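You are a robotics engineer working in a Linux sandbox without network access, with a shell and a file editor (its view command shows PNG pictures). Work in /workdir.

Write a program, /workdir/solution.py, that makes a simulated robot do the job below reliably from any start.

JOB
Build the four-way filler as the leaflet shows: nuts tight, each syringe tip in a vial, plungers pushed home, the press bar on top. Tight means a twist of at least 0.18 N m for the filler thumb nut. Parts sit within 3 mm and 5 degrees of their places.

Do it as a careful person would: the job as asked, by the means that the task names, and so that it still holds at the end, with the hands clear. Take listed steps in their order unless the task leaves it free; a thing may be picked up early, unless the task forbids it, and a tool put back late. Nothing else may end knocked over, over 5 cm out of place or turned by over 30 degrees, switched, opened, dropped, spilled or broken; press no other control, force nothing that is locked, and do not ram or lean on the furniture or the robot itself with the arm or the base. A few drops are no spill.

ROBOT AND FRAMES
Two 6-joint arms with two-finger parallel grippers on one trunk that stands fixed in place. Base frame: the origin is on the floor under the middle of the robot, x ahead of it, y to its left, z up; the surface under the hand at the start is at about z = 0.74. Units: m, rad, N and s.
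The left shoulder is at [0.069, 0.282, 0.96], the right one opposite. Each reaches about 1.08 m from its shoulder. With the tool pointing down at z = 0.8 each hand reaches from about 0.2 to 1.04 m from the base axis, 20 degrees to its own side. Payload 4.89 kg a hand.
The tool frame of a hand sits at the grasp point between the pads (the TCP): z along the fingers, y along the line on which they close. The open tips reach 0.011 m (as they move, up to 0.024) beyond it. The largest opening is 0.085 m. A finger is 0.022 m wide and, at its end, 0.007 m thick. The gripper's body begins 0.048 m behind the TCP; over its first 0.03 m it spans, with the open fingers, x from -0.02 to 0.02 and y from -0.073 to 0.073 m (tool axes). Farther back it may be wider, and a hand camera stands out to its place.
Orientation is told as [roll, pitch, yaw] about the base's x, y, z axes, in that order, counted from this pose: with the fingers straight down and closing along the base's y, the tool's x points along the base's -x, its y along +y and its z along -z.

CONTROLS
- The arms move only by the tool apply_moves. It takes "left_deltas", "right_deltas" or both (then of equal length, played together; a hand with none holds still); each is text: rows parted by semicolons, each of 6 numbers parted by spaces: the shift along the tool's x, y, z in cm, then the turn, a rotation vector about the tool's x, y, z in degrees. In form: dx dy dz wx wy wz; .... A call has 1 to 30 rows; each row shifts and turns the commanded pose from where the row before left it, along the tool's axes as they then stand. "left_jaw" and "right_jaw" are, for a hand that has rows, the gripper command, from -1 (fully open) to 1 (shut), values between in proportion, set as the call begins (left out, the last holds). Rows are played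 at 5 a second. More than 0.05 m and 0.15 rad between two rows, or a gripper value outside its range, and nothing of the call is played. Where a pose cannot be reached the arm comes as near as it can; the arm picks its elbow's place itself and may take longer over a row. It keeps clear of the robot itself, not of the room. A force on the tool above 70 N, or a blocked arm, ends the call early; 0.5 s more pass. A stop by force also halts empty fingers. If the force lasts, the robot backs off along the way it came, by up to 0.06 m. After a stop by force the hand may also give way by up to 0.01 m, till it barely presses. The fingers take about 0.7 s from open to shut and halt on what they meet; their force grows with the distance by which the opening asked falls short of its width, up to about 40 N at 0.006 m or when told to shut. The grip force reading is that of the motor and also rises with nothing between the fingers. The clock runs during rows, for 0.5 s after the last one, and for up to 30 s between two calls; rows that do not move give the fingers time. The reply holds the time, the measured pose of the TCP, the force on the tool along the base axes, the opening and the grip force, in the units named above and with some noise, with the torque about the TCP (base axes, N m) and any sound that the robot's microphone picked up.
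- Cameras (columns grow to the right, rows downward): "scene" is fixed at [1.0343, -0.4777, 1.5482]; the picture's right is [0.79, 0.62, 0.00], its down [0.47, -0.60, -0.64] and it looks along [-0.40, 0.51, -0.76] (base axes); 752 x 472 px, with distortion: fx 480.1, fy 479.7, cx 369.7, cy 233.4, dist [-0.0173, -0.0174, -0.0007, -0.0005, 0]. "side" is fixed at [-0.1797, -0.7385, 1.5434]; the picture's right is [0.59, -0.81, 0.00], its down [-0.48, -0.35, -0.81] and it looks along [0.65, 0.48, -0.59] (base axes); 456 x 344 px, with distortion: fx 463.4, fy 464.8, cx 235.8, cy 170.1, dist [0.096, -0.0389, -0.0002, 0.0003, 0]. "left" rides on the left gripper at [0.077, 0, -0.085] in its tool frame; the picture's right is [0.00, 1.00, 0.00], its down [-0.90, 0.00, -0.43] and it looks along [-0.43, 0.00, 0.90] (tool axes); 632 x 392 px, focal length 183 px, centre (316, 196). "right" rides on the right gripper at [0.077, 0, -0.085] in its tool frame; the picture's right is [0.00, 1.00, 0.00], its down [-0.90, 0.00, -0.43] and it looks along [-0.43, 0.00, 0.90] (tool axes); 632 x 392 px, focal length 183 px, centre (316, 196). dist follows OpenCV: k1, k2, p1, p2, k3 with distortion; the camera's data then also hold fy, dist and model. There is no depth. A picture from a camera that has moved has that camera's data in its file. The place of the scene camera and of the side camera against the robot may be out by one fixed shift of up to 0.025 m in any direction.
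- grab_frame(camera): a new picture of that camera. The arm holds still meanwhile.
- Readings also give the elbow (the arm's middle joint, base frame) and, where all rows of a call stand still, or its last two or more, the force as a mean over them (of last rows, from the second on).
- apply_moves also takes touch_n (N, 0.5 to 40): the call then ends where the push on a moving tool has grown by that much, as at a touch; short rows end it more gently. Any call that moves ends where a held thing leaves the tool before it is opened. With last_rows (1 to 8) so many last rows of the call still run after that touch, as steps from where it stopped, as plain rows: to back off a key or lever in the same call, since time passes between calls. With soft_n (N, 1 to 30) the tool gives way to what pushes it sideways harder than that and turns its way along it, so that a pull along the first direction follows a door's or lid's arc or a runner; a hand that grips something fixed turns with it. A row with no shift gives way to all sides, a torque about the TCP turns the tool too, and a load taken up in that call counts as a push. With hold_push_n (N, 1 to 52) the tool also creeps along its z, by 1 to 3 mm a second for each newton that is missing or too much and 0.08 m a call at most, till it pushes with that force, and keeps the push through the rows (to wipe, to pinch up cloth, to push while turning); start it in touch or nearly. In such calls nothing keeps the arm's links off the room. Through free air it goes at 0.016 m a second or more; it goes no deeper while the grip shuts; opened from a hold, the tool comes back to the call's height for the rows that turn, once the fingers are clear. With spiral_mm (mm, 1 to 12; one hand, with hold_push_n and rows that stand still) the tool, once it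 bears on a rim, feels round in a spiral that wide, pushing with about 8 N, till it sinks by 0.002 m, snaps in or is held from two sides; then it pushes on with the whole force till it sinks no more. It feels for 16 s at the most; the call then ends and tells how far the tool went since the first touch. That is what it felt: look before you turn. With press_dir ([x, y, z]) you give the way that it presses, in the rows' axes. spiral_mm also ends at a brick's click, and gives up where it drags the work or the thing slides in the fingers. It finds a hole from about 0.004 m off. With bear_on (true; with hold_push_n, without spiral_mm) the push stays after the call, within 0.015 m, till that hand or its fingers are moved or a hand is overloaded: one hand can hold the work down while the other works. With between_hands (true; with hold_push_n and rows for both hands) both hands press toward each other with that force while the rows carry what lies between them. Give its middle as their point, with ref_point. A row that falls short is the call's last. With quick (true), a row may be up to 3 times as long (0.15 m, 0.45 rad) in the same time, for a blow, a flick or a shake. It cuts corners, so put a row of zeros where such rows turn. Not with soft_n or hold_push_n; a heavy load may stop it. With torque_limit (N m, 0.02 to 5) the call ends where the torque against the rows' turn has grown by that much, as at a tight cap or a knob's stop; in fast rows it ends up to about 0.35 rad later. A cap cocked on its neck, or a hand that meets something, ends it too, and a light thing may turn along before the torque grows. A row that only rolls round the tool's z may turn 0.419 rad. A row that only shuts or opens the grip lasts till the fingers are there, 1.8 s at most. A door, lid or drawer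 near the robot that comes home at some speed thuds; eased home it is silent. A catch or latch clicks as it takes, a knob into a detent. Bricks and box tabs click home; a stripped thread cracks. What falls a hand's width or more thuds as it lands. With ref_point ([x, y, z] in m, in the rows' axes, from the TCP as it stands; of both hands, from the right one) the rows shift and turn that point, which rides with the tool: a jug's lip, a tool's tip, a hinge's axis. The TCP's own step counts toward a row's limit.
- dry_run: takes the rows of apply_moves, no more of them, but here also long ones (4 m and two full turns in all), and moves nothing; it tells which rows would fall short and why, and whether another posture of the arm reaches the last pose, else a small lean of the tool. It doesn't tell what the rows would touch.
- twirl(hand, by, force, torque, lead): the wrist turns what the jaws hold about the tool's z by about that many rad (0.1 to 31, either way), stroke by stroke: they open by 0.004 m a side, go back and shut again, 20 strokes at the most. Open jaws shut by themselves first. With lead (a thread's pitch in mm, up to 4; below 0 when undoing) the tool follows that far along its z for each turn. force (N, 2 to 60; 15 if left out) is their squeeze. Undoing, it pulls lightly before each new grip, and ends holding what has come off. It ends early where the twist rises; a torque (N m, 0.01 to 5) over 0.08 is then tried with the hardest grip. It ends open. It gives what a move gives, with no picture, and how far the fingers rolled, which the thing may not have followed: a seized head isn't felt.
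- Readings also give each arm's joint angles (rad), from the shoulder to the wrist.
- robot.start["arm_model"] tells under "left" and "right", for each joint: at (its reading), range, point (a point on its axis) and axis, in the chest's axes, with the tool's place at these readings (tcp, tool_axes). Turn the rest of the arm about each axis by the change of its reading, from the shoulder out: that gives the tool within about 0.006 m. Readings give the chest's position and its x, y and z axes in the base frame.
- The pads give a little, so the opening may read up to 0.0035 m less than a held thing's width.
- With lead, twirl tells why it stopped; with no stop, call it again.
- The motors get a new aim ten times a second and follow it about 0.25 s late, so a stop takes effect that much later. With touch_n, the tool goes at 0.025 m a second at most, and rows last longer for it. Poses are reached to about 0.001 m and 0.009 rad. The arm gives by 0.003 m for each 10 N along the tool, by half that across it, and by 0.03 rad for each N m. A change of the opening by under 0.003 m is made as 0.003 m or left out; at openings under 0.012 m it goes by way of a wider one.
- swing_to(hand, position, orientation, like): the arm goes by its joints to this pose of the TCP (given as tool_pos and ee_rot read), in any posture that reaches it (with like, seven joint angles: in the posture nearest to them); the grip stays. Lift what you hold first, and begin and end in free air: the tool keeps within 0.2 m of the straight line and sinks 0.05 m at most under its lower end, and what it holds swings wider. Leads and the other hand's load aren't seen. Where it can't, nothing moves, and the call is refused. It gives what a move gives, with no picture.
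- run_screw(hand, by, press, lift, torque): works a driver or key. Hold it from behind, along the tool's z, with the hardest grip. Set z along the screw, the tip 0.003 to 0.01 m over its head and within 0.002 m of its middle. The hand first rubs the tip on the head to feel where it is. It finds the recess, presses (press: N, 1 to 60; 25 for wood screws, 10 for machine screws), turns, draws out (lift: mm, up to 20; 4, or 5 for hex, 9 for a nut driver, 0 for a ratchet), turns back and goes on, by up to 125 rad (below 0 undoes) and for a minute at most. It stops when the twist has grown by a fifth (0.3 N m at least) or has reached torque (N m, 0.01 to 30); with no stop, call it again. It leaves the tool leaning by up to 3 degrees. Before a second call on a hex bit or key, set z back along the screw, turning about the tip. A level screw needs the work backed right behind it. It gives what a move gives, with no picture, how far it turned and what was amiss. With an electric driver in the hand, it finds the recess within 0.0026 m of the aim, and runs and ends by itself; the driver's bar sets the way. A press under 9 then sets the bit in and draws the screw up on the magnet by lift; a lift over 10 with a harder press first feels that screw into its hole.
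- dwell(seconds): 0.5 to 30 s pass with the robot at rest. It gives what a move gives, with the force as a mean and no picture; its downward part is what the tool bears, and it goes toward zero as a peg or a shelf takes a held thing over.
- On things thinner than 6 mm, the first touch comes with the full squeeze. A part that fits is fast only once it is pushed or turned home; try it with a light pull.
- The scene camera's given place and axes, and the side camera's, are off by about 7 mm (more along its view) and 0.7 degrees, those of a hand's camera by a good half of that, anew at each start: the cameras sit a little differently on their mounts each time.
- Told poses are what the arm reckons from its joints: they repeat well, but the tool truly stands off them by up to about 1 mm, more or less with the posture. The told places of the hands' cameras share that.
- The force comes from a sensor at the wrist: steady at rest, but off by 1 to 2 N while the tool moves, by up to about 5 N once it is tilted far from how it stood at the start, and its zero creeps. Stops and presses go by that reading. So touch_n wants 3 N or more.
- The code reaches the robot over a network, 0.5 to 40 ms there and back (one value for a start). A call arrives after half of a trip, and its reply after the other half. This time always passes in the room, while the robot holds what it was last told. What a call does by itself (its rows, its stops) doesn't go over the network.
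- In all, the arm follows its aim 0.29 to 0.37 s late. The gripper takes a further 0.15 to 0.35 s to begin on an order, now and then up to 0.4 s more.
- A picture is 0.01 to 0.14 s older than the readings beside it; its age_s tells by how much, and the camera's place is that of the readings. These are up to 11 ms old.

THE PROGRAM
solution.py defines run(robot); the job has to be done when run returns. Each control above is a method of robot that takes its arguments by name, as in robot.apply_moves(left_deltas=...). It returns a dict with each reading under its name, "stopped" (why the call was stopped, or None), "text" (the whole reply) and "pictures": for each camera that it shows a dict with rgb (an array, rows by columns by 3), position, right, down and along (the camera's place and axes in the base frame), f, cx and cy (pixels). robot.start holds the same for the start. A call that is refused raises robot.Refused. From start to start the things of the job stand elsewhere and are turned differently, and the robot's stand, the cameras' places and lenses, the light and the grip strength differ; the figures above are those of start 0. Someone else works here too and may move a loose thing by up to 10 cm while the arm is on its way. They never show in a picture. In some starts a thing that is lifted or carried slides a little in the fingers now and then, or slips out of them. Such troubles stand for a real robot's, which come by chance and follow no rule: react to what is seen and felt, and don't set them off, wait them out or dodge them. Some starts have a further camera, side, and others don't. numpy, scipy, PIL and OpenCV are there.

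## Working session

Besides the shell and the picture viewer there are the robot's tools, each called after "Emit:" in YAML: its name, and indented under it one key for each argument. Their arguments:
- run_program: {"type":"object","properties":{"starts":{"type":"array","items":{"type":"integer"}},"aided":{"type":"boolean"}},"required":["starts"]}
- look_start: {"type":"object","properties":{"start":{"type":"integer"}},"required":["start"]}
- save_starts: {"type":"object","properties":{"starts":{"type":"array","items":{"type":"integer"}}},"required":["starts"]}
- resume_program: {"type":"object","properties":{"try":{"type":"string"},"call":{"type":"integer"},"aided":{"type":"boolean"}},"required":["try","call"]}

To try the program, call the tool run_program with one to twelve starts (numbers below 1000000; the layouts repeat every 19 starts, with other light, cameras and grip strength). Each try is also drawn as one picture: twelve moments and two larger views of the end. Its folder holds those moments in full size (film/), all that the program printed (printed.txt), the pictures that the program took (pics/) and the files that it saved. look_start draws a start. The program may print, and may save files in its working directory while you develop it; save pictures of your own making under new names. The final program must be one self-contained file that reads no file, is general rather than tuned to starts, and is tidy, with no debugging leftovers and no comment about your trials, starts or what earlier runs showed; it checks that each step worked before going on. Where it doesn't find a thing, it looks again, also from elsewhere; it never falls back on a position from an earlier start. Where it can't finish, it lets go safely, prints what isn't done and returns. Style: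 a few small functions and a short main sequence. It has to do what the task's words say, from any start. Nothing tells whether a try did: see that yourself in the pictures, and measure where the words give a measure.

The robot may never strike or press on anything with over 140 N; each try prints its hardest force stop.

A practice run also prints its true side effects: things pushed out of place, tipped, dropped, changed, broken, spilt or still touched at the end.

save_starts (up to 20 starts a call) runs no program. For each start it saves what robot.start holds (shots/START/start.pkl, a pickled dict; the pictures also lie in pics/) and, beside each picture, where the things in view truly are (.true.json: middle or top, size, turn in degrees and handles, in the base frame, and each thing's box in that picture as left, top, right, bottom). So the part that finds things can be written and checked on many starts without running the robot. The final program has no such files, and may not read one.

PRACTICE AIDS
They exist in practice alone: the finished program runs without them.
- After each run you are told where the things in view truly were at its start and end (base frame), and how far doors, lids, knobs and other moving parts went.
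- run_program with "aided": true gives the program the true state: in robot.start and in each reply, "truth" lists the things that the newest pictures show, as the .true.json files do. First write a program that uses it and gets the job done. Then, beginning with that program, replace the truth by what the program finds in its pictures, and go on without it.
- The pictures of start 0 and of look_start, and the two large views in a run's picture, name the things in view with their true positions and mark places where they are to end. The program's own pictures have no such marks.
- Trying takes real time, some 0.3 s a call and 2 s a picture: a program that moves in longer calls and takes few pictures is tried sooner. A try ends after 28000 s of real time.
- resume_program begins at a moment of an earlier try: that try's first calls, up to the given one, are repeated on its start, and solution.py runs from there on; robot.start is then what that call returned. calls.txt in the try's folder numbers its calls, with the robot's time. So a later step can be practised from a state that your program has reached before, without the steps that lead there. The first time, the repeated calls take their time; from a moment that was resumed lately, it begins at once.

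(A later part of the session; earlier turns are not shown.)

```bash
cd /workdir && cat src/c_vision.py
```

```text
# ------------------------------------------------------------------ seeing

def ramp(value, zero, one):
    return np.clip((value - zero) / (one - zero), 0, 1)


def fill(mask, points, value):
    hull = cv2.convexHull(np.clip(points, -5000, 5000).astype(np.float32))
    cv2.fillConvexPoly(mask, np.round(hull * 8).astype(np.int32), value, shift=3)


CONTRASTS = {"walnut": (1, 0, -1), "red": (1, -1.5, 0.5), "white": (0.3, 0, 0.4), "glass": (1.5, 1, 0.5),
             "milky": (-1.3, 0, 2.3)}
HUES = {"green": [(-1, 2, -1)], "purple": [(1.5, -3.2, 1.5)], "brass": [(0, 2, -2), (-2, 4, -2)]}


class View:
    """A picture of a hand's camera, with its colours taken relative to those of the table."""

    def __init__(self, picture, hand):
        self.hand, self.mounted = hand, np.eye(4)
        self.mounted[:3] = np.array([picture[key] for key in ("right", "down", "along", "position")]).T
        self.lens = np.array([[picture["f"], 0, picture["cx"]], [0, picture["f"], picture["cy"]], [0, 0, 1]])
        self.clear = np.pad(np.ones(np.subtract(picture["rgb"].shape[:2], 6), np.uint8), 3)
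        for solid in gripper(hand.gap)[:-1]:
            fill(self.clear, self.project(carry(hand.pose, solid))[0], 0)
        rgb = picture["rgb"].astype(np.float32) + 4
        red, green, blue = cv2.split(rgb)
        table = (blue > 1.2 * red) & (green > 1.05 * red) & (blue > 60)
        if table.sum() > 3000:
            hand.table_colour = np.median(rgb[table], axis=0)
        self.tone = cv2.GaussianBlur(rgb / hand.table_colour, (0, 0), 0.6)
        self.cover([])

    @property
    def camera(self):
        return self.mounted @ self.hand.eye

    def project(self, points):
        local = carry(inv(self.camera), points)
        local[:, 2] = np.maximum(local[:, 2], 0.01)
        return (local @ self.lens.T)[:, :2] / local[:, 2:], local

    def mask(self, things):
        """Where things are in the picture."""
        mask = np.zeros_like(self.clear)
        for thing in things:
            for solid in thing.kind.solids + thing.kind.extras:
                pixels, local = self.project(carry(thing.pose, solid))
                if local[:, 2].max() > 0.02:
                    fill(mask, pixels, 1)
        return cv2.dilate(mask, np.ones((7, 7)))

    def cover(self, things):
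        """Leaves these things, which are accounted for, out of further searches."""
        self.known, self.maps = self.mask(things), {}

    def hide(self, things):
        """Keeps the outlines of things in front out of further fits."""
        self.clear &= 1 - self.mask(things)

    def contrast(self, colour):
        """A picture that is brighter on things of this colour than around them."""
        if colour in CONTRASTS:
            return self.tone @ np.float32(CONTRASTS[colour])
        hue = 0.8 * np.tanh(np.log(self.tone) @ np.float32(HUES[colour]).T).mean(-1)
        if colour != "brass":
            return hue
        light, patch = self.tone[..., 1], np.ones((21, 21))
        bore = 1 - light / cv2.morphologyEx(light, cv2.MORPH_CLOSE, patch)
        return hue - 2 * bore * cv2.erode(cv2.morphologyEx(np.uint8(hue > 0.2), cv2.MORPH_CLOSE, patch), np.ones((7, 7)))

    def likeness(self, colour):
        """How much each pixel looks like the colour, and whether it can tell."""
        if colour not in self.maps:
            red, light, blue = cv2.split(np.log(self.tone))
            warm, lime = red - light, light - blue
            knows = np.float32(self.clear > self.known)
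            if colour == "glass":
                rim = self.contrast("glass")
                rim -= cv2.morphologyEx(rim, cv2.MORPH_OPEN, np.ones((9, 9)))
                like = ramp(cv2.GaussianBlur(rim, (0, 0), 1.2), 0.1, 0.6)
                other = (abs(warm - 0.05) > 0.17) | (abs(lime - 0.05) > 0.2) | (light < -0.6)
                knows *= cv2.dilate(np.uint8(other), np.ones((5, 5))) == 0
            else:
                white = ramp(light, 0.15, 0.45) * ramp(np.hypot(warm - 0.15, lime - 0.18), 0.3, 0.2)
                wood = ramp(np.minimum(warm, lime), 0.2, 0.33) * ramp(warm, 0.8, 0.65)
                like = {"white": white, "wood": wood, "walnut": wood * ramp(light, 0.3, 0),
                        "red": ramp(warm, 0.65, 0.85), "green": ramp(warm, -0.05, -0.2) * ramp(lime, 0.15, 0.3),
                        "purple": ramp(warm - lime, 0.1, 0.22) * ramp(lime, 0.1, 0),
                        "brass": np.maximum(ramp(lime - warm, 0.25, 0.45) * ramp(warm, 0.05, 0.15), 0.6 * white),
                        "table": ramp(np.hypot(warm, lime), 0.2, 0.1)}[colour]
            self.maps[colour] = np.dstack([like * knows, knows]).astype(np.float32)
        return self.maps[colour]


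CELL = 0.002
CORNER = np.array([0.3, -0.8])
GRID = (800, 500)


def cells(points):
    return (points[..., :2] - CORNER) / CELL


def sweep(views, colour, heights):
    """A map of the table: the share of the views that show the colour at these heights."""
    shares, pictures = [], [view.likeness(colour) for view in views]
    for z in heights:
        plane = np.array([[CELL, 0, CORNER[0]], [0, CELL, CORNER[1]], [0, 0, z], [0, 0, 1]])
        total = np.zeros((*GRID, 2), np.float32)
        for view, picture in zip(views, pictures):
            warp = view.lens @ (inv(view.camera) @ plane)[:3]
            total += cv2.warpPerspective(picture, warp, GRID[::-1], flags=cv2.INTER_LINEAR | cv2.WARP_INVERSE_MAP)
        shares.append(total[..., 0] / (total[..., 1] + 0.5))
    return np.mean(shares, axis=0)


def footprints(chart, size, count):
    """The places and headings at which a patch of this size stands out most in a map."""
    reach = int(np.hypot(*size) / 2 / CELL) + 8
    y, x = np.mgrid[-reach:reach + 1, -reach:reach + 1] * CELL
    yaws = np.arange(0, 180, 180 if size[0] == size[1] else 6)
    scores = []
    for yaw in np.radians(yaws):
        outside = np.maximum(abs(x * np.cos(yaw) + y * np.sin(yaw)) - size[0] / 2,
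                             abs(y * np.cos(yaw) - x * np.sin(yaw)) - size[1] / 2)
        patch, ring = outside < 0, (outside > 0.004) & (outside < 0.013)
        scores.append(cv2.filter2D(chart, -1, np.float32(patch / patch.sum() - ring / ring.sum())))
    best, turn = np.max(scores, axis=0), np.argmax(scores, axis=0)
    rows, columns = np.nonzero((best == cv2.dilate(best, np.ones((9, 9)))) & (best > 0.04))
    peaks = sorted(zip(best[rows, columns], columns, rows), reverse=True)[:count]
    return [(score, CORNER + CELL * np.array([i, j]), yaws[turn[j, i]]) for score, i, j in peaks]


def rim(view, pose, solid):
    """Points along the outline of a convex solid in a view, their outward normals, and the outline's sides."""
    pixels = view.project(carry(pose, solid))[0].astype(np.float32)
    order = cv2.convexHull(pixels, returnPoints=False)[:, 0]
    sides = pixels[np.roll(order, -1)] - pixels[order]
    around = np.r_[0, np.cumsum(norm(sides, axis=1))]
    count = int(np.clip(around[-1] / 2.5, 8, 120))
    place = np.interp((np.arange(count) + 0.5) / count * around[-1], around, np.arange(len(around)))
    side, share = np.minimum(place.astype(int), len(order) - 1), place[:, None] % 1
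    outward = unit(sides[:, ::-1] * (1, -1))
    points = solid[order[side]] * (1 - share) + solid[np.roll(order, -1)[side]] * share
    return points, outward[side], (outward, (pixels[order] * outward).sum(1))


def outline(view, kind, pose):
    """Points of a thing on its outline in a view: in its frame, their outward normals, pixels and camera frame."""
    rims = [rim(view, pose, solid) for solid in kind.solids]
    points, normals = [], []
    for some, outward, own in rims:
        pixels = view.project(carry(pose, some))[0]
        keep = np.ones(len(some), bool)
        for _, _, sides in rims:
            keep &= ((pixels @ sides[0].T - sides[1]).max(1) > 0.5) | (sides is own)
        points.append(some[keep])
        normals.append(outward[keep])
    for hole in kind.holes:
        low, high = np.split(hole, 2)
        if ((inv(pose) @ view.camera)[2, 3] - high[0, 2]) * (1 if high[0, 2] else -1) < 0.025:
            continue
        some, outward, _ = rim(view, pose, high)
        far_end, mouth = view.project(carry(pose, np.array([low.mean(0), high.mean(0)])))[0]
        sheer = outward @ (far_end - mouth) > -1e-6
        points.append(some[sheer])
        normals.append(-outward[sheer])
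    points, normals = np.vstack(points), np.vstack(normals)
    pixels, local = view.project(carry(pose, points))
    column, row = np.round(np.clip(pixels, 0, np.array(view.clear.shape[::-1]) - 1)).astype(int).T
    keep = (view.clear[row, column] > 0) & (local[:, 2] > 0.03)
    return points[keep], normals[keep], pixels[keep], local[keep]


def edges(image, pixels, normals, reach):
    """How far along each normal the picture falls most steeply, and how steeply."""
    steps = np.arange(-reach - 1, reach + 1.1, 0.5)
    samples = np.float32(pixels[:, None] + normals[:, None] * steps[:, None])
    profile = cv2.remap(image, samples[..., 0], samples[..., 1], cv2.INTER_CUBIC, borderMode=cv2.BORDER_REPLICATE)
    fall, steps = profile[:, :-2] - profile[:, 2:], steps[1:-1]
    peak = np.argmax((fall * np.exp(-0.5 * (steps / reach) ** 2))[:, 1:-1], axis=1) + 1
    before, at, after = (fall[np.arange(len(peak)), peak + i] for i in (-1, 0, 1))
    return steps[peak] + np.clip(0.25 * (before - after) / np.minimum(before - 2 * at + after, -1e-6), -1, 1), at


def fit(views, kind, start, spread, axes=None, reach=5, floor=0.0, hands=()):
    """Moves the thing's outline onto the edges in the views, and with it the cameras of the given hands.

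    spread tells how far the start may be off along and about the axes (m, rad).
    Returns the pose and the share of the outline that lies on edges.
    """
    images = [view.contrast(kind.colour) for view in views]
    prior = np.r_[spread, 0.4, [0.004, 0.004, 0.004, 0.008, 0.008, 0.008] * len(hands)] ** -2.0
    first = axes = frame(Thing(kind, start).middle) if axes is None else axes
    inner, pose, swell, support = inv(axes) @ start, start, 0.0, 0.0
    for width in np.maximum(reach * 0.75 ** np.arange(10), 2):
        slopes, misses, strengths = [], [], []
        for view, image in zip(views, images):
            points, normals, pixels, local = outline(view, kind, pose)
            above = carry(pose, points)[:, 2] >= floor
            if above.sum() < 4:
                continue
            points, normals, pixels, local = points[above], normals[above], pixels[above], local[above]
            miss, strength = edges(image, pixels, normals, width)
            push = np.c_[normals, -(normals * local[:, :2]).sum(1) / local[:, 2]] * view.lens[0, 0] / local[:, 2:]
            own = push @ (inv(view.camera) @ axes)[:3, :3]
            eyes = [-np.c_[push, np.cross(local, push)] * (view.hand is hand) for hand in hands]
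            slopes.append(np.hstack([own, np.cross(carry(inner, points), own), np.ones((len(own), 1)), *eyes]))
            misses.append(miss - swell)
            strengths.append(strength)
        if not slopes:
            return start, 0.0
        slopes, misses, strengths = np.vstack(slopes), np.concatenate(misses), np.concatenate(strengths)
        trust = ramp(strengths, 0.03, 0.12)
        state = np.r_[untwist(inv(first) @ axes), swell, np.ravel([untwist(hand.eye) for hand in hands])]
        step = np.zeros(len(state))
        for _ in range(4):
            weighted = slopes.T * trust / (0.3 + ((misses - slopes @ step) / (0.35 * width)) ** 2)
            step = np.linalg.solve(weighted @ slopes + np.diag(prior), weighted @ misses - prior * state)
        axes, swell = axes @ twist(step[:6]), swell + step[6]
        pose = axes @ inner
        for hand, change in zip(hands, step[7:].reshape(-1, 6)):
            hand.eye = hand.eye @ twist(change)
        support = np.mean(trust * (abs(misses - slopes @ step) < 1))
    return pose, support


LEVEL = (0.01, 0.01, 1e-5, 1e-5, 1e-5, 0.1)
FLAT = (0.01, 0.01, 0.01, 1e-5, 1e-5, 0.1)
ANYHOW = (0.01, 0.01, 0.01, 0.2, 0.2, 0.2)
SEATED = (0.001, 0.001, 1e-5, 1e-5, 1e-5, 0.3)
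IN_HAND = (0.001, 0.0002, 0.001, 0.002, 0.03, 0.002)


def best_views(views, pose, count=7):
    """The views that show a place from nearest."""
    def distance(view):
        pixels, local = view.project(pose[None, :3, 3])
        column, row = np.clip(pixels[0], 0, np.array(view.clear.shape[::-1]) - 1).astype(int)
        return norm(local) + 1 - view.clear[row, column]
    return sorted(views, key=distance)[:count]


def find_table(views):
    """Maps of the table's top and of the part of it that is bare."""
    bare = sweep(views, "table", [TABLE])
    top = np.zeros(GRID, np.uint8)
    fill(top, np.argwhere(cv2.erode(np.uint8(bare > 0.5), np.ones((5, 5))))[:, ::-1], 1)
    return top, bare


def find_leaflet(views, top, bare):
    _, middle, yaw = footprints(top * (1 - bare), (0.22, 0.43), 1)[0]
    start = frame((*middle, TABLE), (yaw + 90) % 180 - 90) @ frame((-0.11, 0, 0))
    return Thing(LEAFLET, fit(views, LEAFLET, start, (0.03, 0.02, 1e-5, 1e-5, 1e-5, 0.1), reach=14)[0])


def find_racks(views):
    """A height map of the wooden racks."""
    heights = np.full(GRID, TABLE, np.float32)
    for z in TABLE + np.arange(0.004, 0.033, 0.007):
        heights[cv2.morphologyEx(sweep(views, "wood", [z]), cv2.MORPH_OPEN, np.ones((3, 3))) > 0.7] = z + 0.002
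    return heights


def showing(views, colour, pixels):
    """How much the views show a colour at these pixels of each."""
    total = np.zeros(2)
    for view, some in zip(views, map(np.float32, pixels)):
        if len(some):
            total += cv2.remap(view.likeness(colour), some[:, :1], some[:, 1:], cv2.INTER_LINEAR).mean((0, 1))
    return total[0] / (total[1] + 0.15 * len(views))


def plainness(views, kind, pose):
    """How plainly a thing's colour fills its outline and the mark of its top shows."""
    rims = [outline(view, kind, pose)[1:3] for view in views]
    inside, outside = (showing(views, kind.colour, [pixels + out * normals for normals, pixels in rims]) for out in (-2, 4))
    if kind.mark is None:
        return inside - outside
    colour, points = kind.mark
    return inside - outside + 0.3 * showing(views, colour, [view.project(carry(pose, points))[0] for view in views])


def standing(kind, pose):
    """Whether a thing stands so that only its place and heading are unknown."""
    return kind in (BASE, VIAL, UPRIGHT, BARREL, PLUNGER) and lean(pose) < 1


def squared(pose):
    """The pose turned about the thing's foot till its most upright axis is plumb."""
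    axis = pose[:3, abs(pose[2, :3]).argmax()]
    turn = np.cross(axis * np.sign(axis[2]), (0, 0, 1))
    return frame(pose[:3, 3]) @ twist([0, 0, 0, *unit(turn) * np.arcsin(norm(turn))]) @ shifted(pose, *-pose[:3, 3])


def hover(kind, pose):
    """How high a thing's lowest point is over the table."""
    return carry(pose, kind.points)[:, 2].min() - TABLE


def refine(views, kind, start, level=False):
    """Fits a thing that stands in its rack or on the table, or lies anyhow; returns a score and its pose."""
    views = best_views(views, start)
    if level or standing(kind, start):
        pose, support = fit(views, kind, start, LEVEL, floor=(TABLE + 5 * kind.shelf) * standing(kind, start))
    else:
        free = fit(views, kind, start, ANYHOW)
        flat = fit(views, kind, squared(free[0]), FLAT)
        doubt = 0.04 if kind is not NUT else 0.15 if hover(kind, flat[0]) < 0.003 else -0.03
        pose, support = flat if flat[1] > free[1] - doubt else free
    odd = ramp(hover(kind, pose), -0.003, -0.015) + 0.2 * ramp(hover(kind, pose) - kind.shelf, 0.002, 0.007)
    return support + plainness(views, kind, pose) - odd, pose


def in_seat(views, kind, pose):
    """Whether close views show a part in this pose on the filler."""
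    if kind is BARREL:
        filled = showing(views, "white", [view.project(carry(pose, disc(10, 84, 84)))[0] for view in views])
        return filled + fit(views, FLANGE, pose, SEATED, reach=4)[1] > 0.45
    found, support = fit(views, kind, pose, FLAT, floor=pose[2, 3] + kind.entry * standing(kind, pose))
    return support > 0.5 and norm(untwist(inv(pose) @ found)[:3]) < 0.004


def flange_turn(views, pose):
    """How far the flange of a filled syringe is turned from this pose of its barrel."""
    for view in views:
        view.hide([Thing(THUMB, pose)])
    fits = [fit(views, FLANGE, pose @ frame(yaw=yaw), SEATED, reach=4) for yaw in range(0, 180, 20)]
    return (heading(inv(pose) @ max(fits, key=lambda one: one[1])[0]) + 90) % 180 - 90


def search(views, kind, count, fallen):
    """Candidates (score, pose) for things of a kind."""
    found = []
    for (pitch, roll), floor in product(kind.falls, (0, 0.02)) if fallen else [((0, 0), kind.shelf)]:
        rest = resting(kind, pitch, roll)
        size = np.ptp(carry(rest, kind.solids[0]), axis=0)[:2].round(4)
        height = carry(rest, np.vstack(kind.solids))[:, 2].max()
        chart = sweep(views, kind.colour, TABLE + floor + np.linspace(0.4, 1, 4) * height)
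        for _, middle, yaw in footprints(chart, size, count + 3):
            turns = (0, 180) if fallen else (0, 45, 90, 135) if kind is BARREL else (0,)
            found += [refine(views, kind, frame((*middle, TABLE + floor), yaw + turn) @ rest) for turn in turns]
    return found


def likeliest(kind, found, count, phantoms):
    """The best of the candidates that are plain enough and overlap neither each other nor a phantom."""
    things, phantoms = [], [thing for thing in phantoms if thing.kind is kind]
    for score, pose in sorted(found, key=lambda one: -one[0]):
        thing = Thing(kind, pose)
        if score > 0.6 and all(norm(thing.middle - other.middle) > 0.017 for other in things + phantoms):
            things.append(thing)
    return things[:count]
```

```bash
cd /workdir && cat src/d_plan.py
```

```text
# ------------------------------------------------------------------ planning

def widened(heights, margin):
    size = 2 * round(margin / CELL) + 1
    return cv2.dilate(heights, cv2.getStructuringElement(cv2.MORPH_ELLIPSE if size < 20 else cv2.MORPH_RECT, (size, size)))


def depth(heights, points):
    """How far the deepest of each set of points lies under a height map."""
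    column, row = np.moveaxis(np.clip(cells(points) + 0.5, 0, np.subtract(GRID[::-1], 1)).astype(int), -1, 0)
    return (heights[row, column] - points[..., 2]).max(-1)


@lru_cache(None)
def hand_skin(millimetres):
    *fingers, palm, camera = gripper(millimetres / 1000)
    return np.vstack([skin(solid, 0.012) for solid in fingers] + [skin(palm, 0.025), skin(camera, 0.02)])


def thing_skin(kind):
    return np.vstack([skin(solid, 0.01) for solid in kind.solids + kind.extras])


class Relief:
    """Height maps of what stands on the table, with margins for the fingers, for travel and for the arm."""

    def __init__(self, things, racks, felt):
        slices = []
        for thing in things:
            for solid in thing.kind.solids + thing.kind.extras:
                points = carry(thing.pose, skin(solid, np.ptp(solid, axis=0).max() / 16))
                levels = np.linspace(points[:, 2].min(), points[:, 2].max(), 13)
                slices += [(high, cells(points[points[:, 2] >= low])) for low, high in zip(levels, levels[1:])]
        self.hard = np.full(GRID, TABLE, np.float32)
        for z, points in sorted(slices, key=lambda one: one[0]):
            fill(self.hard, points, max(z, TABLE))
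        self.hard = np.maximum(self.hard, felt)
        self.all = np.maximum(self.hard, racks)
        self.soft = [(4, self.all), (2, widened(self.all, 0.004)), (1, widened(self.all, 0.01))]
        self.travel = np.maximum(widened(self.all, 0.016), TABLE + 0.035) + 0.012
        self.links = widened(self.hard, 0.05) + 0.065

    def rate(self, side, tools, gap, rise, slack=0.0):
        """The cost of tool poses that are entered from above, and how far each has to stop short."""
        costs, short = np.full(len(tools), np.inf), np.zeros(len(tools))
        tilt, skew = np.degrees(np.arccos(np.clip(-tools[:, 2, 2], -1, 1))), abs(tools[:, 2, 1])
        open_ = np.flatnonzero((tilt < 62) & (skew < 0.45))
        open_ = open_[overreach(side, tools[open_]) + overreach(side, shifted(tools[open_], z=rise)) == 0]
        open_ = open_[depth(self.hard, carry(tools[open_], gripper(gap)[0])) < slack]
        spare, roll, links = posture(side, shifted(tools[open_], z=rise))
        points = carry(tools[open_], hand_skin(round(1000 * gap)))
        lift = np.maximum(depth(self.hard, points) + (0.002 if slack else 0.001), 0)
        cost = (tilt[open_] / 22) ** 2 + (skew[open_] / 0.2) ** 2 + ramp(spare, 0.015, 0) + ramp(abs(roll), 2.4, 3)
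        cost += 4 * lift / max(slack, 0.001)
        for weight, heights in self.soft:
            cost += weight * np.sqrt(ramp(depth(heights, points) - lift, 0, 0.012))
        costs[open_] = np.where((lift <= slack) & (depth(self.links, links) + rise < 0), cost, np.inf)
        short[open_] = lift
        return costs, short

    def clear(self, hand, tools):
        """The tool poses, each raised till the hand and its load are well over everything."""
        lifts = [depth(self.travel, carry(tools, hand_skin(round(1000 * gap)))) for gap in (hand.gap, hand.opening)]
        lifts.append(depth(self.links, posture(hand.side, tools)[2]))
        if hand.load:
            kind = hand.load.kind
            lifts.append(depth(self.travel, carry(tools @ hand.hold, thing_skin(kind))) + kind.slide)
        tools = tools.copy()
        tools[:, 2, 3] += np.maximum(np.max(lifts, axis=0), 0)
        return tools

    def route(self, hand, goal):
        """Stops on a way over everything, from above the hand's pose to above the goal."""
        def drawn_in(pose, by):
            return shifted(pose, *by * unit(np.array([0.06, 0.3 * hand.side]) - pose[:2, 3]))

        ways = []
        for leave, arrive in product((0, 0.08, 0.16), repeat=2):
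            stops = [drawn_in(hand.aim, leave), drawn_in(goal, arrive), goal]
            way = self.clear(hand, hand.path(*stops, step=0.011))
            z = ndimage.maximum_filter1d(way[:, 2, 3], 5)
            way[:, 2, 3] = np.minimum(np.maximum.accumulate(z), np.maximum.accumulate(z[::-1])[::-1])
            ways.append((30 * overreach(hand.side, way).max() + way[:, 2, 3].max() + 0.002 * len(way), way))
        way = min(ways, key=lambda one: one[0])[1]
        above = self.clear(hand, goal[None])[0]
        return [shifted(hand.aim, z=max(way[0, 2, 3] - hand.aim[2, 3], 0))] * 2 + [*way[::3], way[-1], way[-1], above]


def headroom(relief, thing):
    """How far a thing can sink before it meets something."""
    return -depth(relief.hard, carry(thing.pose, thing_skin(thing.kind)))


@lru_cache(None)
def holds(kind):
    """The ways to hold a kind of thing: tool poses in its frame, the widths there and their costs."""
    found = []
    pads = [(0.016, 0), (0.012, 0), (0.008, 0), (0.005, 0), (0.003, 0), (0.005, 0.006), (0.005, -0.006), (0.003, 0.008), (0.003, -0.008)]
    for (rank, (place, width)), tilt, (bite, aside) in product(enumerate(kind.pinches), range(-180, 180, 15), pads):
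        tool = place @ frame(pitch=tilt) @ DOWN @ frame((aside, 0, bite - fingertip(width)))
        if bite <= kind.bite and (kind is BASE or carry(inv(tool), kind.points)[:, 2].min() > -0.055):
            found.append((tool, width, min(rank, 1) * 1.5 + 1.5 * (kind.bite / bite - 1) ** 0.7 + 100 * abs(aside)))
    return [np.array(column) for column in zip(*found)]


@dataclass
class Grip:
    """How a hand takes a thing from one pose and leaves it in another."""
    hand: Hand
    width: float
    tool: np.ndarray        # in the thing's frame
    start: np.ndarray
    goal: np.ndarray
    short: float            # how far over the goal it lets go
    seated: bool


def rate_holds(relief, hand, kind, pose, slack=0.0, seated=False):
    """For each hold of a thing in this pose: its cost, the best of its like poses, and how far it stops short."""
    tools, widths, own = holds(kind)
    poses = np.array([pose @ frame(yaw=360 * turn / kind.turns) for turn in range(kind.turns)])
    costs, shorts = np.zeros((2, len(poses), len(tools)))
    rise = kind.entry + 0.02 if seated else 0.04
    for width in set(widths):
        some = widths == width
        placed = (poses[:, None] @ tools[some]).reshape(-1, 4, 4)
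        rated = relief.rate(hand.side, placed, width + (0.008 if seated else 0.012), rise, slack)
        costs[:, some], shorts[:, some] = np.reshape(rated, (2, len(poses), -1))
    if seated and kind is NUT:
        costs[:, tools[:, 2, 2] > -0.999] = np.inf
    best = costs.argmin(0)
    return costs.min(0) + own / 2, poses[best], shorts[best, np.arange(len(tools))]


def free_spots(relief, top, kind, *points):
    """Places on the table near these points with room for a thing, and the room around each."""
    room = cv2.distanceTransform(np.uint8((relief.all <= TABLE + 0.001) & (top > 0)), cv2.DIST_L2, 5) * CELL
    places = CORNER + CELL * np.dstack(np.meshgrid(np.arange(GRID[1]), np.arange(GRID[0])))
    reach = np.hypot(places[..., 0] - 0.06, abs(places[..., 1]) - 0.42)
    worth = np.minimum(room, np.ptp(kind.points, axis=0).max() / 2 + 0.04) - np.maximum(reach - 0.75, 0)
    for point in points:
        best = np.unravel_index((worth - 0.1 * norm(places - point, axis=-1)).argmax(), GRID)
        yield places[best], room[best]
        worth[norm(places - places[best], axis=-1) < 0.12] = -np.inf


def plan(relief, top, hands, part, seat):
    """The grip that takes a part to its seat or, where none does well, first to a better place on the table."""
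    kind = part.kind
    poses = [part.pose, seat]
    rated = [[rate_holds(relief, hand, kind, part.pose) for hand in hands],
             [rate_holds(relief, hand, kind, seat, kind.entry / 2, seated=True) for hand in hands]]

    def links():
        costs = np.array([np.concatenate([one[0] for one in both]) for both in rated])
        return np.array([(row + costs).min(1) for row in costs]), costs

    if links()[0][0, 1] > 22:
        spots = free_spots(relief, top, kind, *[part.pose[:2, 3], seat[:2, 3]] * 2)
        for (spot, room), (pitch, roll) in product(spots, kind.rests):
            rest = resting(kind, pitch, roll)
            if norm(carry(rest, kind.points)[:, :2], axis=1).max() < room - 0.005:
                yaws = (0,) if pitch % 180 == 0 and kind.turns > 2 else range(0, 360, 45)
                poses += [frame((*spot, TABLE), yaw) @ rest for yaw in yaws]
        rated += [[rate_holds(relief, hand, kind, pose, 0.006) for hand in hands] for pose in poses[2:]]
    steps, costs = links()
    steps += 10
    total = steps[0] + shortest_path(steps, indices=1)
    total[0] = np.inf
    goal = total.argmin()
    if np.isinf(total[goal]):
        return None
    side, hold = divmod((costs[0] + costs[goal]).argmin(), costs.shape[1] // len(hands))
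    tools, widths, _ = holds(kind)
    return Grip(hands[side], widths[hold], tools[hold], rated[0][side][1][hold], rated[goal][side][1][hold],
                rated[goal][side][2][hold], goal == 1)


def shortfall(base):
    """How far the studs of a base in this pose lie beyond where an upright tool can turn their nuts."""
    tools = np.array([frame((base @ (x / 1000, 0, 0.215, 1))[:3]) @ DOWN for x in ENDS])
    return np.maximum(0.008 - np.maximum(posture(1, tools)[0], posture(-1, tools)[0]), 0).sum()


def plan_drag(relief, top, hands, base):
    """The grip on an end wall that draws the base best toward the robot."""
    tools, widths, own = holds(BASE)
    taken = widened(np.where(top, relief.all, 2 * TABLE).astype(np.float32), 0.006)
    outline_ = skin(box(260, 96, 2, 2), 0.005)
    options = []
    for end, angle, way in product((0, 180), np.radians(range(0, 360, 15)), (0.02, 0.035, 0.05, 0.07, 0.09)):
        start = base @ frame(yaw=end)
        pivot = frame((-0.09, 0, 0))
        moves = [start @ frame((share * way * np.cos(angle), 0, 0)) @ pivot
                 @ frame(yaw=np.degrees(share * way * np.sin(angle) / 0.21)) @ inv(pivot) for share in (0.5, 1)]
        gain = shortfall(base) - shortfall(moves[1])
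        if gain > 0 and depth(taken, carry(np.array(moves), outline_)).max() < 0:
            options.append((way - 5 * gain + 0.02 * (shortfall(moves[1]) > 0), start, moves[1]))
    for _, start, goal in sorted(options, key=lambda one: one[0]):
        costs = [own + sum(relief.rate(hand.side, pose @ tools, 0.024, 0.04)[0] for pose in (start, goal)) for hand in hands]
        side, hold = np.unravel_index(np.argmin(costs), np.shape(costs))
        if costs[side][hold] < 20:
            return Grip(hands[side], widths[hold], tools[hold], start, goal, 0, False)
    return None


def viewpoints(relief, hand, point, count):
    """Tool poses from which the hand's camera sees a point closely, from several sides."""
    inward = unit(np.array([0.06, 0.42 * hand.side]) - point[:2])
    ways = list(product(range(0, 360, 30), (0, 15, 30), (0, 0.04, 0.08, 0.12)))
    tools = relief.clear(hand, np.array([
        frame(point + (*(back * inward), 0.045)) @ twist([0, 0, 0, *np.radians(tilt) * inward[::-1] * (-1, 1), 0])
        @ frame(yaw=yaw) @ DOWN for yaw, tilt, back in ways]))
    cameras = carry(tools, np.array([[0.077, 0, -0.085]]))[:, 0]
    seen = ((point - cameras)[:, None] @ tools[:, :3, :3])[:, 0]
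    distance = norm(seen, axis=1)
    central = seen @ (-0.26, 0, 0.97) / distance
    costs = distance + 0.3 * ramp(central, 0.97, 0.75) + 0.001 * np.array(ways)[:, 1] + (overreach(hand.side, tools) > 0)
    chosen = []
    for _ in range(count):
        chosen.append(costs.argmin())
        costs += 0.2 * ramp(norm(cameras - cameras[chosen[-1]], axis=1), 0.16, 0)
    return sorted((tools[i] for i in chosen if overreach(hand.side, tools[i]) == 0), key=lambda tool: posture(hand.side, tool)[1])
```

```bash
cd /workdir && cat src/e_job.py
```

```text
# ------------------------------------------------------------------ the bench

class Bench:
    """What is known of the table, and the hands that work at it."""

    def __init__(self, robot):
        self.hands = [Hand(robot, "left"), Hand(robot, "right")]
        self.things, self.base, self.top = [], None, None
        self.racks, self.felt = np.full((2, *GRID), TABLE, np.float32)
        self.calibrated = False
        self.part = self.seat = None        # the part in work and the seat meant for it
        self.phantoms = []                  # finds that a closer look did not bear out

    @property
    def mounted(self):
        return [thing for thing in self.things if thing.seat is not None]

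    def vacant(self):
        """The kinds and seats that are still to be filled, in the leaflet's order."""
        return [(kind, frame((place / 1000, 0, kind.level))) for kind in PARTS
                for place in kind.places[sum(thing.kind is kind and thing.done for thing in self.things):]]

    def relief(self, *without):
        gone = [*without, *(hand.load for hand in self.hands)]
        return Relief([thing for thing in self.things if thing not in gone], self.racks, self.felt)

    def rise(self, hand):
        hand.move(self.relief().clear(hand, hand.aim[None])[0])

    def go(self, hand, goal):
        """Brings a hand over a pose, as low as is safe, once the other one is out of the way."""
        relief = self.relief()
        for other in self.hands:
            if other is not hand and apart(other.pose, other.home) > 0.02:
                other.move(*relief.route(other, other.home))
        hand.move(*relief.route(hand, goal))

    def look_around(self, point, count, hands):
        """Close views of a point, by the nearest of the hands."""
        hand = min(hands, key=lambda hand: abs(point[1] - 0.42 * hand.side) + 0.1 * (apart(hand.pose, hand.home) < 0.02))
        hand.opening, views = 0.085, []
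        for tool in viewpoints(self.relief(), hand, point, count):
            self.go(hand, tool)
            views.append(hand.look())
        return views

    def scan(self):
        """Views of the whole table from above."""
        views = []
        for hand in self.hands:
            hand.opening = 0.085
            stations = [(x, y) for y, order in ((0.48, 1), (0.28, -1), (0.08, 1)) for x in (0.5, 0.69, 0.89)[::order]]
            for x, y in stations:
                self.go(hand, frame((x, y * hand.side, 1.035), pitch=-15 * (x > 0.8)) @ DOWN)
                views.append(hand.look())
        return views

    def survey(self):
        """Finds everything that is not mounted yet; looks closely where the part in work was last."""
        views = (self.trace(self.part) if self.part else []) + self.scan()
        self.identify(views)
        if not self.calibrated:
            self.calibrate()
            self.identify(views)

    def trace(self, part):
        """Close views of where a part was last; notes whether it has ended in its seat."""
        home = self.base.pose @ self.seat
        near = apart(part.pose, home) < 0.015
        part.pose = home if near else shifted(part.pose, z=-max(headroom(self.relief(part), part), 0))
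        views = self.look_around(part.middle, 3, self.hands)
        part.seat = self.seat if near and in_seat(views, part.kind, home) else None
        return views

    def calibrate(self):
        """Learns how each hand's camera sits, from close views of the base."""
        for hand in self.hands:
            views = self.look_around(self.base.middle, 5, [hand])
            self.base.pose, support = fit(views, BASE, self.base.pose, LEVEL, reach=6, hands=[hand])
            if support < 0.7:
                raise Setback("the base is not where it was")
        self.calibrated = True

    def identify(self, views):
        """Makes a new list of the things on the table from views of all of it."""
        def account(*things):
            self.things += things
            for view in views:
                view.cover(self.things)

        mounted, self.things = self.mounted, []
        account()
        self.top, bare = find_table(views)
        account(find_leaflet(views, self.top, bare))
        pose = max(search(views, BASE, 0, False), key=lambda one: one[0])[1]
        if not self.calibrated:
            self.base = Thing(BASE, fit(views, BASE, pose, LEVEL, reach=6, hands=self.hands)[0])
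        self.things += [self.base, *mounted]
        pose = pose @ frame(yaw=180 * (pose[:3, 0] @ self.base.pose[:3, 0] < 0))
        if self.calibrated and norm(untwist(inv(pose) @ self.base.pose) * (1, 1, 1, 0, 0, 0.1)) > 0.005:
            self.shift_base(pose)
        account()
        for kind in (PLATE, BAR, UPRIGHT, PLUNGER, BARREL, NUT, VIAL):
            account(*self.find(views, kind, len(kind.places) - sum(thing.kind is kind for thing in mounted)))
        self.racks = find_racks(views)

    def find(self, views, kind, count):
        """So many loose parts of a kind: as they are supplied and, failing that, fallen."""
        if not count:
            return []
        found = search(views, kind, count, False)
        troubled = self.part and self.part.kind is kind and self.part.seat is None
        if troubled:
            found.append(refine(views, kind, self.part.pose))
        if troubled or len(likeliest(kind, found, count, self.phantoms)) < count:
            found += search(views, kind, count, True)
        return likeliest(kind, found, count, self.phantoms)

    def examine(self, part):
        """Finds how a part lies, from several sides."""
        views = self.look_around(part.middle, 3, self.hands)
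        for view in views:
            view.cover([thing for thing in self.things if thing is not part])
        found = [refine(views, part.kind, part.pose)] + search(views, part.kind, -1, False) + search(views, part.kind, -1, True)
        found = likeliest(part.kind, found, 1, [])
        if not found:
            self.phantoms.append(part)
            raise Setback(f"the {part.kind.name} is not where it was")
        part.pose = found[0].pose

    def shift_base(self, pose):
        self.base.pose = pose
        for thing in self.mounted:
            thing.pose = pose @ thing.seat

    def track_base(self, view, load):
        """Follows the filler in a close view, by its plate once that is on."""
        guide = next((thing for thing in self.mounted if thing.kind is PLATE), self.base)
        view.hide([load] + [thing for thing in self.mounted if thing.middle[2] > guide.middle[2] or thing.kind is BARREL])
        if len(outline(view, guide.kind, guide.pose)[0]) < 25:
            return
        pose, support = fit([view], guide.kind, guide.pose, LEVEL, reach=4)
        if support < 0.4:
            raise Setback("the base is not where it was")
        step = untwist(inv(guide.pose) @ pose)
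        self.shift_base(guide.pose @ twist(step if norm(step[:2]) > 0.003 else step / 2) @ inv(guide.pose) @ self.base.pose)


# ------------------------------------------------------------------ handling

LATTICE = sorted((np.array([i + j / 2, j * 0.866]) for i, j in product(range(-5, 6), repeat=2)), key=norm)[:55]
PADS = frame((0, 0, 0.015))


def descend(bench, hand, part, tool):
    """Lowers the open fingers around a part; notes where they meet something."""
    hand.move(shifted(tool, z=hand.aim[2, 3] - tool[2, 3]))
    if hand.lower(tool, 5, slow=0.003) > 0.003:
        for finger in gripper(hand.gap)[:2]:
            corners = carry(hand.pose, finger)
            fill(bench.felt, cells(corners), corners[:, 2].min() + 0.002)
        raise Setback(f"the fingers met something over the {part.kind.name}")


def pick(bench, part, grip, leeway=0.012):
    """Takes hold of a part, after a last look at it."""
    hand = grip.hand
    hand.opening = grip.width + leeway
    bench.go(hand, grip.start @ grip.tool)
    score, pose = refine([hand.look()], part.kind, grip.start, level=True)
    if score < 0.5 or apart(pose, grip.start) > 0.012:
        raise Setback(f"the {part.kind.name} is not where it was")
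    part.pose, tool = pose, pose @ grip.tool
    descend(bench, hand, part, tool)
    hand.set_jaws(0)
    if not -0.004 < hand.gap - grip.width < 0.0025:
        bench.phantoms += [part] * (hand.gap < 0.003)
        hand.set_jaws(grip.width + leeway)
        raise Setback(f"the fingers did not close on the {part.kind.name}")
    askew = untwist(inv(hand.pose @ PADS) @ tool @ PADS) * (1, 0, 1, 0, 1, 0)
    hand.load, hand.origin, hand.hold = part, part.pose, PADS @ twist(askew) @ inv(grip.tool @ PADS)


def release(bench, hand, leeways=(0.03, 0.016)):
    """Opens the fingers as wide as there is room for."""
    near = widened(bench.relief().all, 0.002)
    roomy = [more for more in leeways if depth(near, carry(hand.pose, hand_skin(round(1000 * (hand.gap + more))))) < 0]
    part, hand.load = hand.load, None
    part.pose = hand.pose @ hand.hold
    hand.set_jaws(hand.gap + max(roomy, default=0.008 if leeways else 0.005))


def see_load(hand, view):
    """Finds whether the part sits otherwise in the fingers than it was taken."""
    kind, start = hand.load.kind, hand.pose @ hand.hold
    pose, support = fit([view], kind, start, IN_HAND, hand.pose @ PADS)
    shift = norm(Thing(kind, pose).middle - Thing(kind, start).middle)
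    if support > 0.6 and (kind is PLUNGER or lean(hand.origin) > 5 or shift > 0.003):
        hand.hold = inv(hand.pose) @ pose
    hand.load.pose = hand.pose @ hand.hold


def probe(hand, tool, clearance):
    """Steps over to a tool pose at which the part would meet the seat's rim; returns how high over it it stops."""
    over = max(tool[2, 3] + 0.003, hand.aim[2, 3] + clearance)
    hand.move(shifted(hand.aim, z=over - hand.aim[2, 3]), shifted(tool, z=over - tool[2, 3]))
    return hand.lower(shifted(tool, z=-0.0045), 3, slow=0.012 + hand.load.kind.slide) - 0.0045


def peck(hand, goal, entry, play):
    """Feels for the seat around the pose in which the part would be home; returns the tool pose for that."""
    hold = hand.hold
    for offset in LATTICE:
        height = probe(hand, shifted(goal, *offset * play, entry) @ inv(hold), 0.002 * offset.any())
        if height > 0.003:
            slide = probe(hand, shifted(goal, *0.005 * goal[:2, 0], entry) @ inv(hold), min(entry, 0.02) + 0.003)
            if not -0.003 < slide < 0.045:
                raise Setback(f"something is in the way of the {hand.load.kind.name}")
            hold = hand.hold = inv(hand.pose) @ shifted(hand.pose @ hold, z=-slide)
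            height = probe(hand, shifted(goal, *offset * play, entry) @ inv(hold), 0.002)
        if height < -0.003:
            return shifted(goal, *offset * play) @ inv(hold)
    raise Setback(f"the {hand.load.kind.name} did not go into its seat")


def insert(bench, part, grip):
    """Carries the part over its seat, feels it in and lets go."""
    hand, kind, goal = grip.hand, part.kind, inv(bench.base.pose) @ grip.goal
    bench.go(hand, grip.goal @ inv(hand.hold))
    view = hand.look()
    see_load(hand, view)
    if kind is not PLATE:
        bench.track_base(view, part)
    tool = peck(hand, bench.base.pose @ goal, kind.entry, kind.play)
    if hand.lower(shifted(tool, z=grip.short or -0.007), 6, slow=0.011) < 0.003 and not grip.short:
        raise Setback(f"there is no seat under the {kind.name}")
    release(bench, hand)
    part.pose, part.seat = bench.base.pose @ bench.seat, bench.seat


def set_down(bench, hand, pose):
    """Puts what the hand holds on the table or into a rack."""
    kind = hand.load.kind
    bench.go(hand, pose @ inv(hand.hold))
    see_load(hand, hand.look())
    racked = standing(kind, pose) and pose[2, 3] > TABLE + 0.003
    tool = peck(hand, pose, 0.026, 0.001) if racked else pose @ inv(hand.hold)
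    hand.lower(shifted(tool, z=-0.005), 3, slow=0.009 + kind.slide)
    release(bench, hand)
    bench.rise(hand)


def let_go(bench):
    """Puts back what a hand still holds, or else down on a free spot, and lifts the hands clear."""
    for hand in bench.hands:
        with suppress(Setback):
            if hand.load:
                set_down(bench, hand, hand.origin)
        with suppress(Setback):
            if hand.load:
                kind, held = hand.load.kind, hand.pose @ hand.hold
                spot, _ = next(free_spots(bench.relief(), bench.top, kind, held[:2, 3]))
                set_down(bench, hand, shifted(held, *spot - held[:2, 3], -hover(kind, held)))
        with suppress(Setback):
            if hand.load:
                release(bench, hand)
            bench.rise(hand)


def press(hand, plunger):
    """Pushes a plunger home with the shut fingertips."""
    top = plunger.pose[:3, 3] + (0, 0, PLUNGER.points[:, 2].max())
    tip = np.array([np.clip(-0.07 * hand.aim[2, 0], -0.011, 0.011), 0, fingertip(0)])
    tool = shifted(hand.aim, *(top - carry(hand.aim, tip[None])[0]))
    hand.snapped = False
    hand.move(shifted(hand.aim, z=tool[2, 3] + 0.02 - hand.aim[2, 3]))
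    hand.set_jaws(0)
    hand.move(shifted(tool, z=0.02))
    proud = hand.lower(shifted(tool, z=-0.006), 4, slow=0.011) - 0.006
    for force in (20, 35, 50):
        if proud < -0.003 or hand.snapped:
            break
        hand.play([hand.aim] * 8, hold_push_n=force, press_dir=list(-hand.aim[2, :3]))
        proud = hand.pose[2, 3] - tool[2, 3]
    hand.move(shifted(hand.pose, z=0.02))
    hand.aim = hand.pose
    if not -0.003 < proud < 0.002:
        raise Setback("the plunger is not home")


def tighten(bench, hand, nut):
    """Runs a nut that sits on its stud down the thread till it is tight."""
    hand.set_jaws(0.036)
    hand.move(shifted(hand.aim, *(nut.pose[:2, 3] - hand.aim[:2, 3])))
    for _ in range(6):
        hand.call(hand.robot.twirl, hand=hand.name, by=31, force=15, torque=0.25, lead=1.0)
        hand.opening = hand.gap
        if "twist" in hand.stopped:
            nut.pose, nut.seat = shifted(nut.pose, z=-0.006), shifted(nut.seat, z=-0.006)
            return bench.rise(hand)
    raise Setback("the nut did not get tight")


def drag_base(bench):
    """Draws the base nearer where the arms could not turn the nuts on it."""
    for _ in range(6):
        if shortfall(bench.base.pose) < 0.003 or any(thing.kind is UPRIGHT for thing in bench.mounted):
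            return
        grip = plan_drag(bench.relief(bench.base, *bench.mounted), bench.top, bench.hands, bench.base.pose)
        if grip is None:
            return
        hand = grip.hand
        pick(bench, bench.base, grip, leeway=0.005)
        try:
            hand.move(shifted(hand.aim, z=0.0005))
            hand.move(grip.goal @ inv(hand.hold), step=0.008)
            hand.play([hand.aim] * 4, soft_n=1)
        finally:
            if hand.load:
                release(bench, hand, ())
        bench.shift_base(bench.base.pose)
        bench.rise(hand)
        views = bench.look_around(bench.base.middle, 3, [hand])
        pose = max(search(views, BASE, -1, False), key=lambda one: one[0])[1]
        bench.shift_base(pose @ frame(yaw=180 * (pose[:3, 0] @ bench.base.pose[:3, 0] < 0)))


def choose(bench, kind):
    """The loose part of a kind that is nearest to the seat and can be gripped, and the grip."""
    goal = bench.base.pose @ bench.seat
    loose = [thing for thing in bench.things if thing.kind is kind and thing.seat is None]
    for part in sorted(loose, key=lambda thing: (thing is not bench.part, apart(thing.pose, goal))):
        bench.part = part
        if not standing(kind, part.pose):
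            bench.examine(part)
        grip = plan(bench.relief(part), bench.top, bench.hands, part, goal)
        if grip:
            return part, grip
    bench.felt[:] = TABLE
    raise Setback(f"no {kind.name} is within reach" if loose else f"no {kind.name} is to be seen")


def check(bench, hand, part):
    """Lifts the hand off a part that it has mounted and sees that the part stays behind."""
    bench.rise(hand)
    if not in_seat([hand.look()], part.kind, part.pose):
        bench.trace(part)
    if part.seat is None:
        raise Setback(f"the {part.kind.name} did not stay in its seat")


def fetch(bench, kind):
    """Brings a part into its seat, by way of the table where it needs a new grip; returns the hand that did it."""
    for _ in range(4):
        part, grip = choose(bench, kind)
        pick(bench, part, grip)
        if grip.seated:
            insert(bench, part, grip)
            return grip.hand
        set_down(bench, grip.hand, grip.goal)
    raise Setback(f"no grip takes the {kind.name} to its seat")


def return_to(bench, part):
    """Brings a hand back to a part that is in its seat already."""
    grip = plan(bench.relief(part), bench.top, bench.hands, part, part.pose)
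    if grip is None:
        raise Setback(f"the {part.kind.name} is out of reach")
    hand, tool = grip.hand, grip.start @ grip.tool
    hand.opening = grip.width + 0.01
    bench.go(hand, tool)
    descend(bench, hand, part, tool)
    return hand


def square(bench, plunger):
    """Turns a syringe by its plunger till the barrel's flange lies across the plate."""
    barrel = shifted(plunger.pose, z=BARREL.level - PLUNGER.level)
    for _ in range(8):
        turn = flange_turn(bench.look_around(Thing(FLANGE, barrel).middle, 2, bench.hands), barrel)
        if abs(turn) < 2.5:
            return
        hand = return_to(bench, plunger)
        hand.set_jaws(0)
        hand.move(barrel @ frame(yaw=np.clip(-turn, -20, 20)) @ inv(barrel) @ hand.aim, step=0.005)
        hand.set_jaws(0.028)
        bench.rise(hand)
    print("A syringe is left turned in its hole.")


def mount(bench, kind, seat):
    """Fills one seat, unless a part has ended there already, and makes the part fast."""
    bench.seat = seat
    hand = None if bench.part and bench.part.seat is not None else fetch(bench, kind)
    if kind is NUT:
        tighten(bench, hand or return_to(bench, bench.part), bench.part)
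    elif kind is PLUNGER:
        press(hand or return_to(bench, bench.part), bench.part)
        square(bench, bench.part)
    elif hand:
        check(bench, hand, bench.part)
    bench.part.done, bench.part, bench.felt[:] = True, None, TABLE


def run(robot):
    bench = Bench(robot)
    setbacks = 0
    while bench.vacant() and setbacks < 10:
        try:
            bench.survey()
            for kind, seat in bench.vacant():
                drag_base(bench)
                mount(bench, kind, seat)
                setbacks = 0
        except Setback as setback:
            print("Setback:", setback)
            setbacks += 1
            let_go(bench)
    for hand in bench.hands:
        with suppress(Setback):
            bench.go(hand, hand.home)
    if bench.vacant():
        print("Not mounted:", ", ".join(kind.name for kind, _ in bench.vacant()))
```

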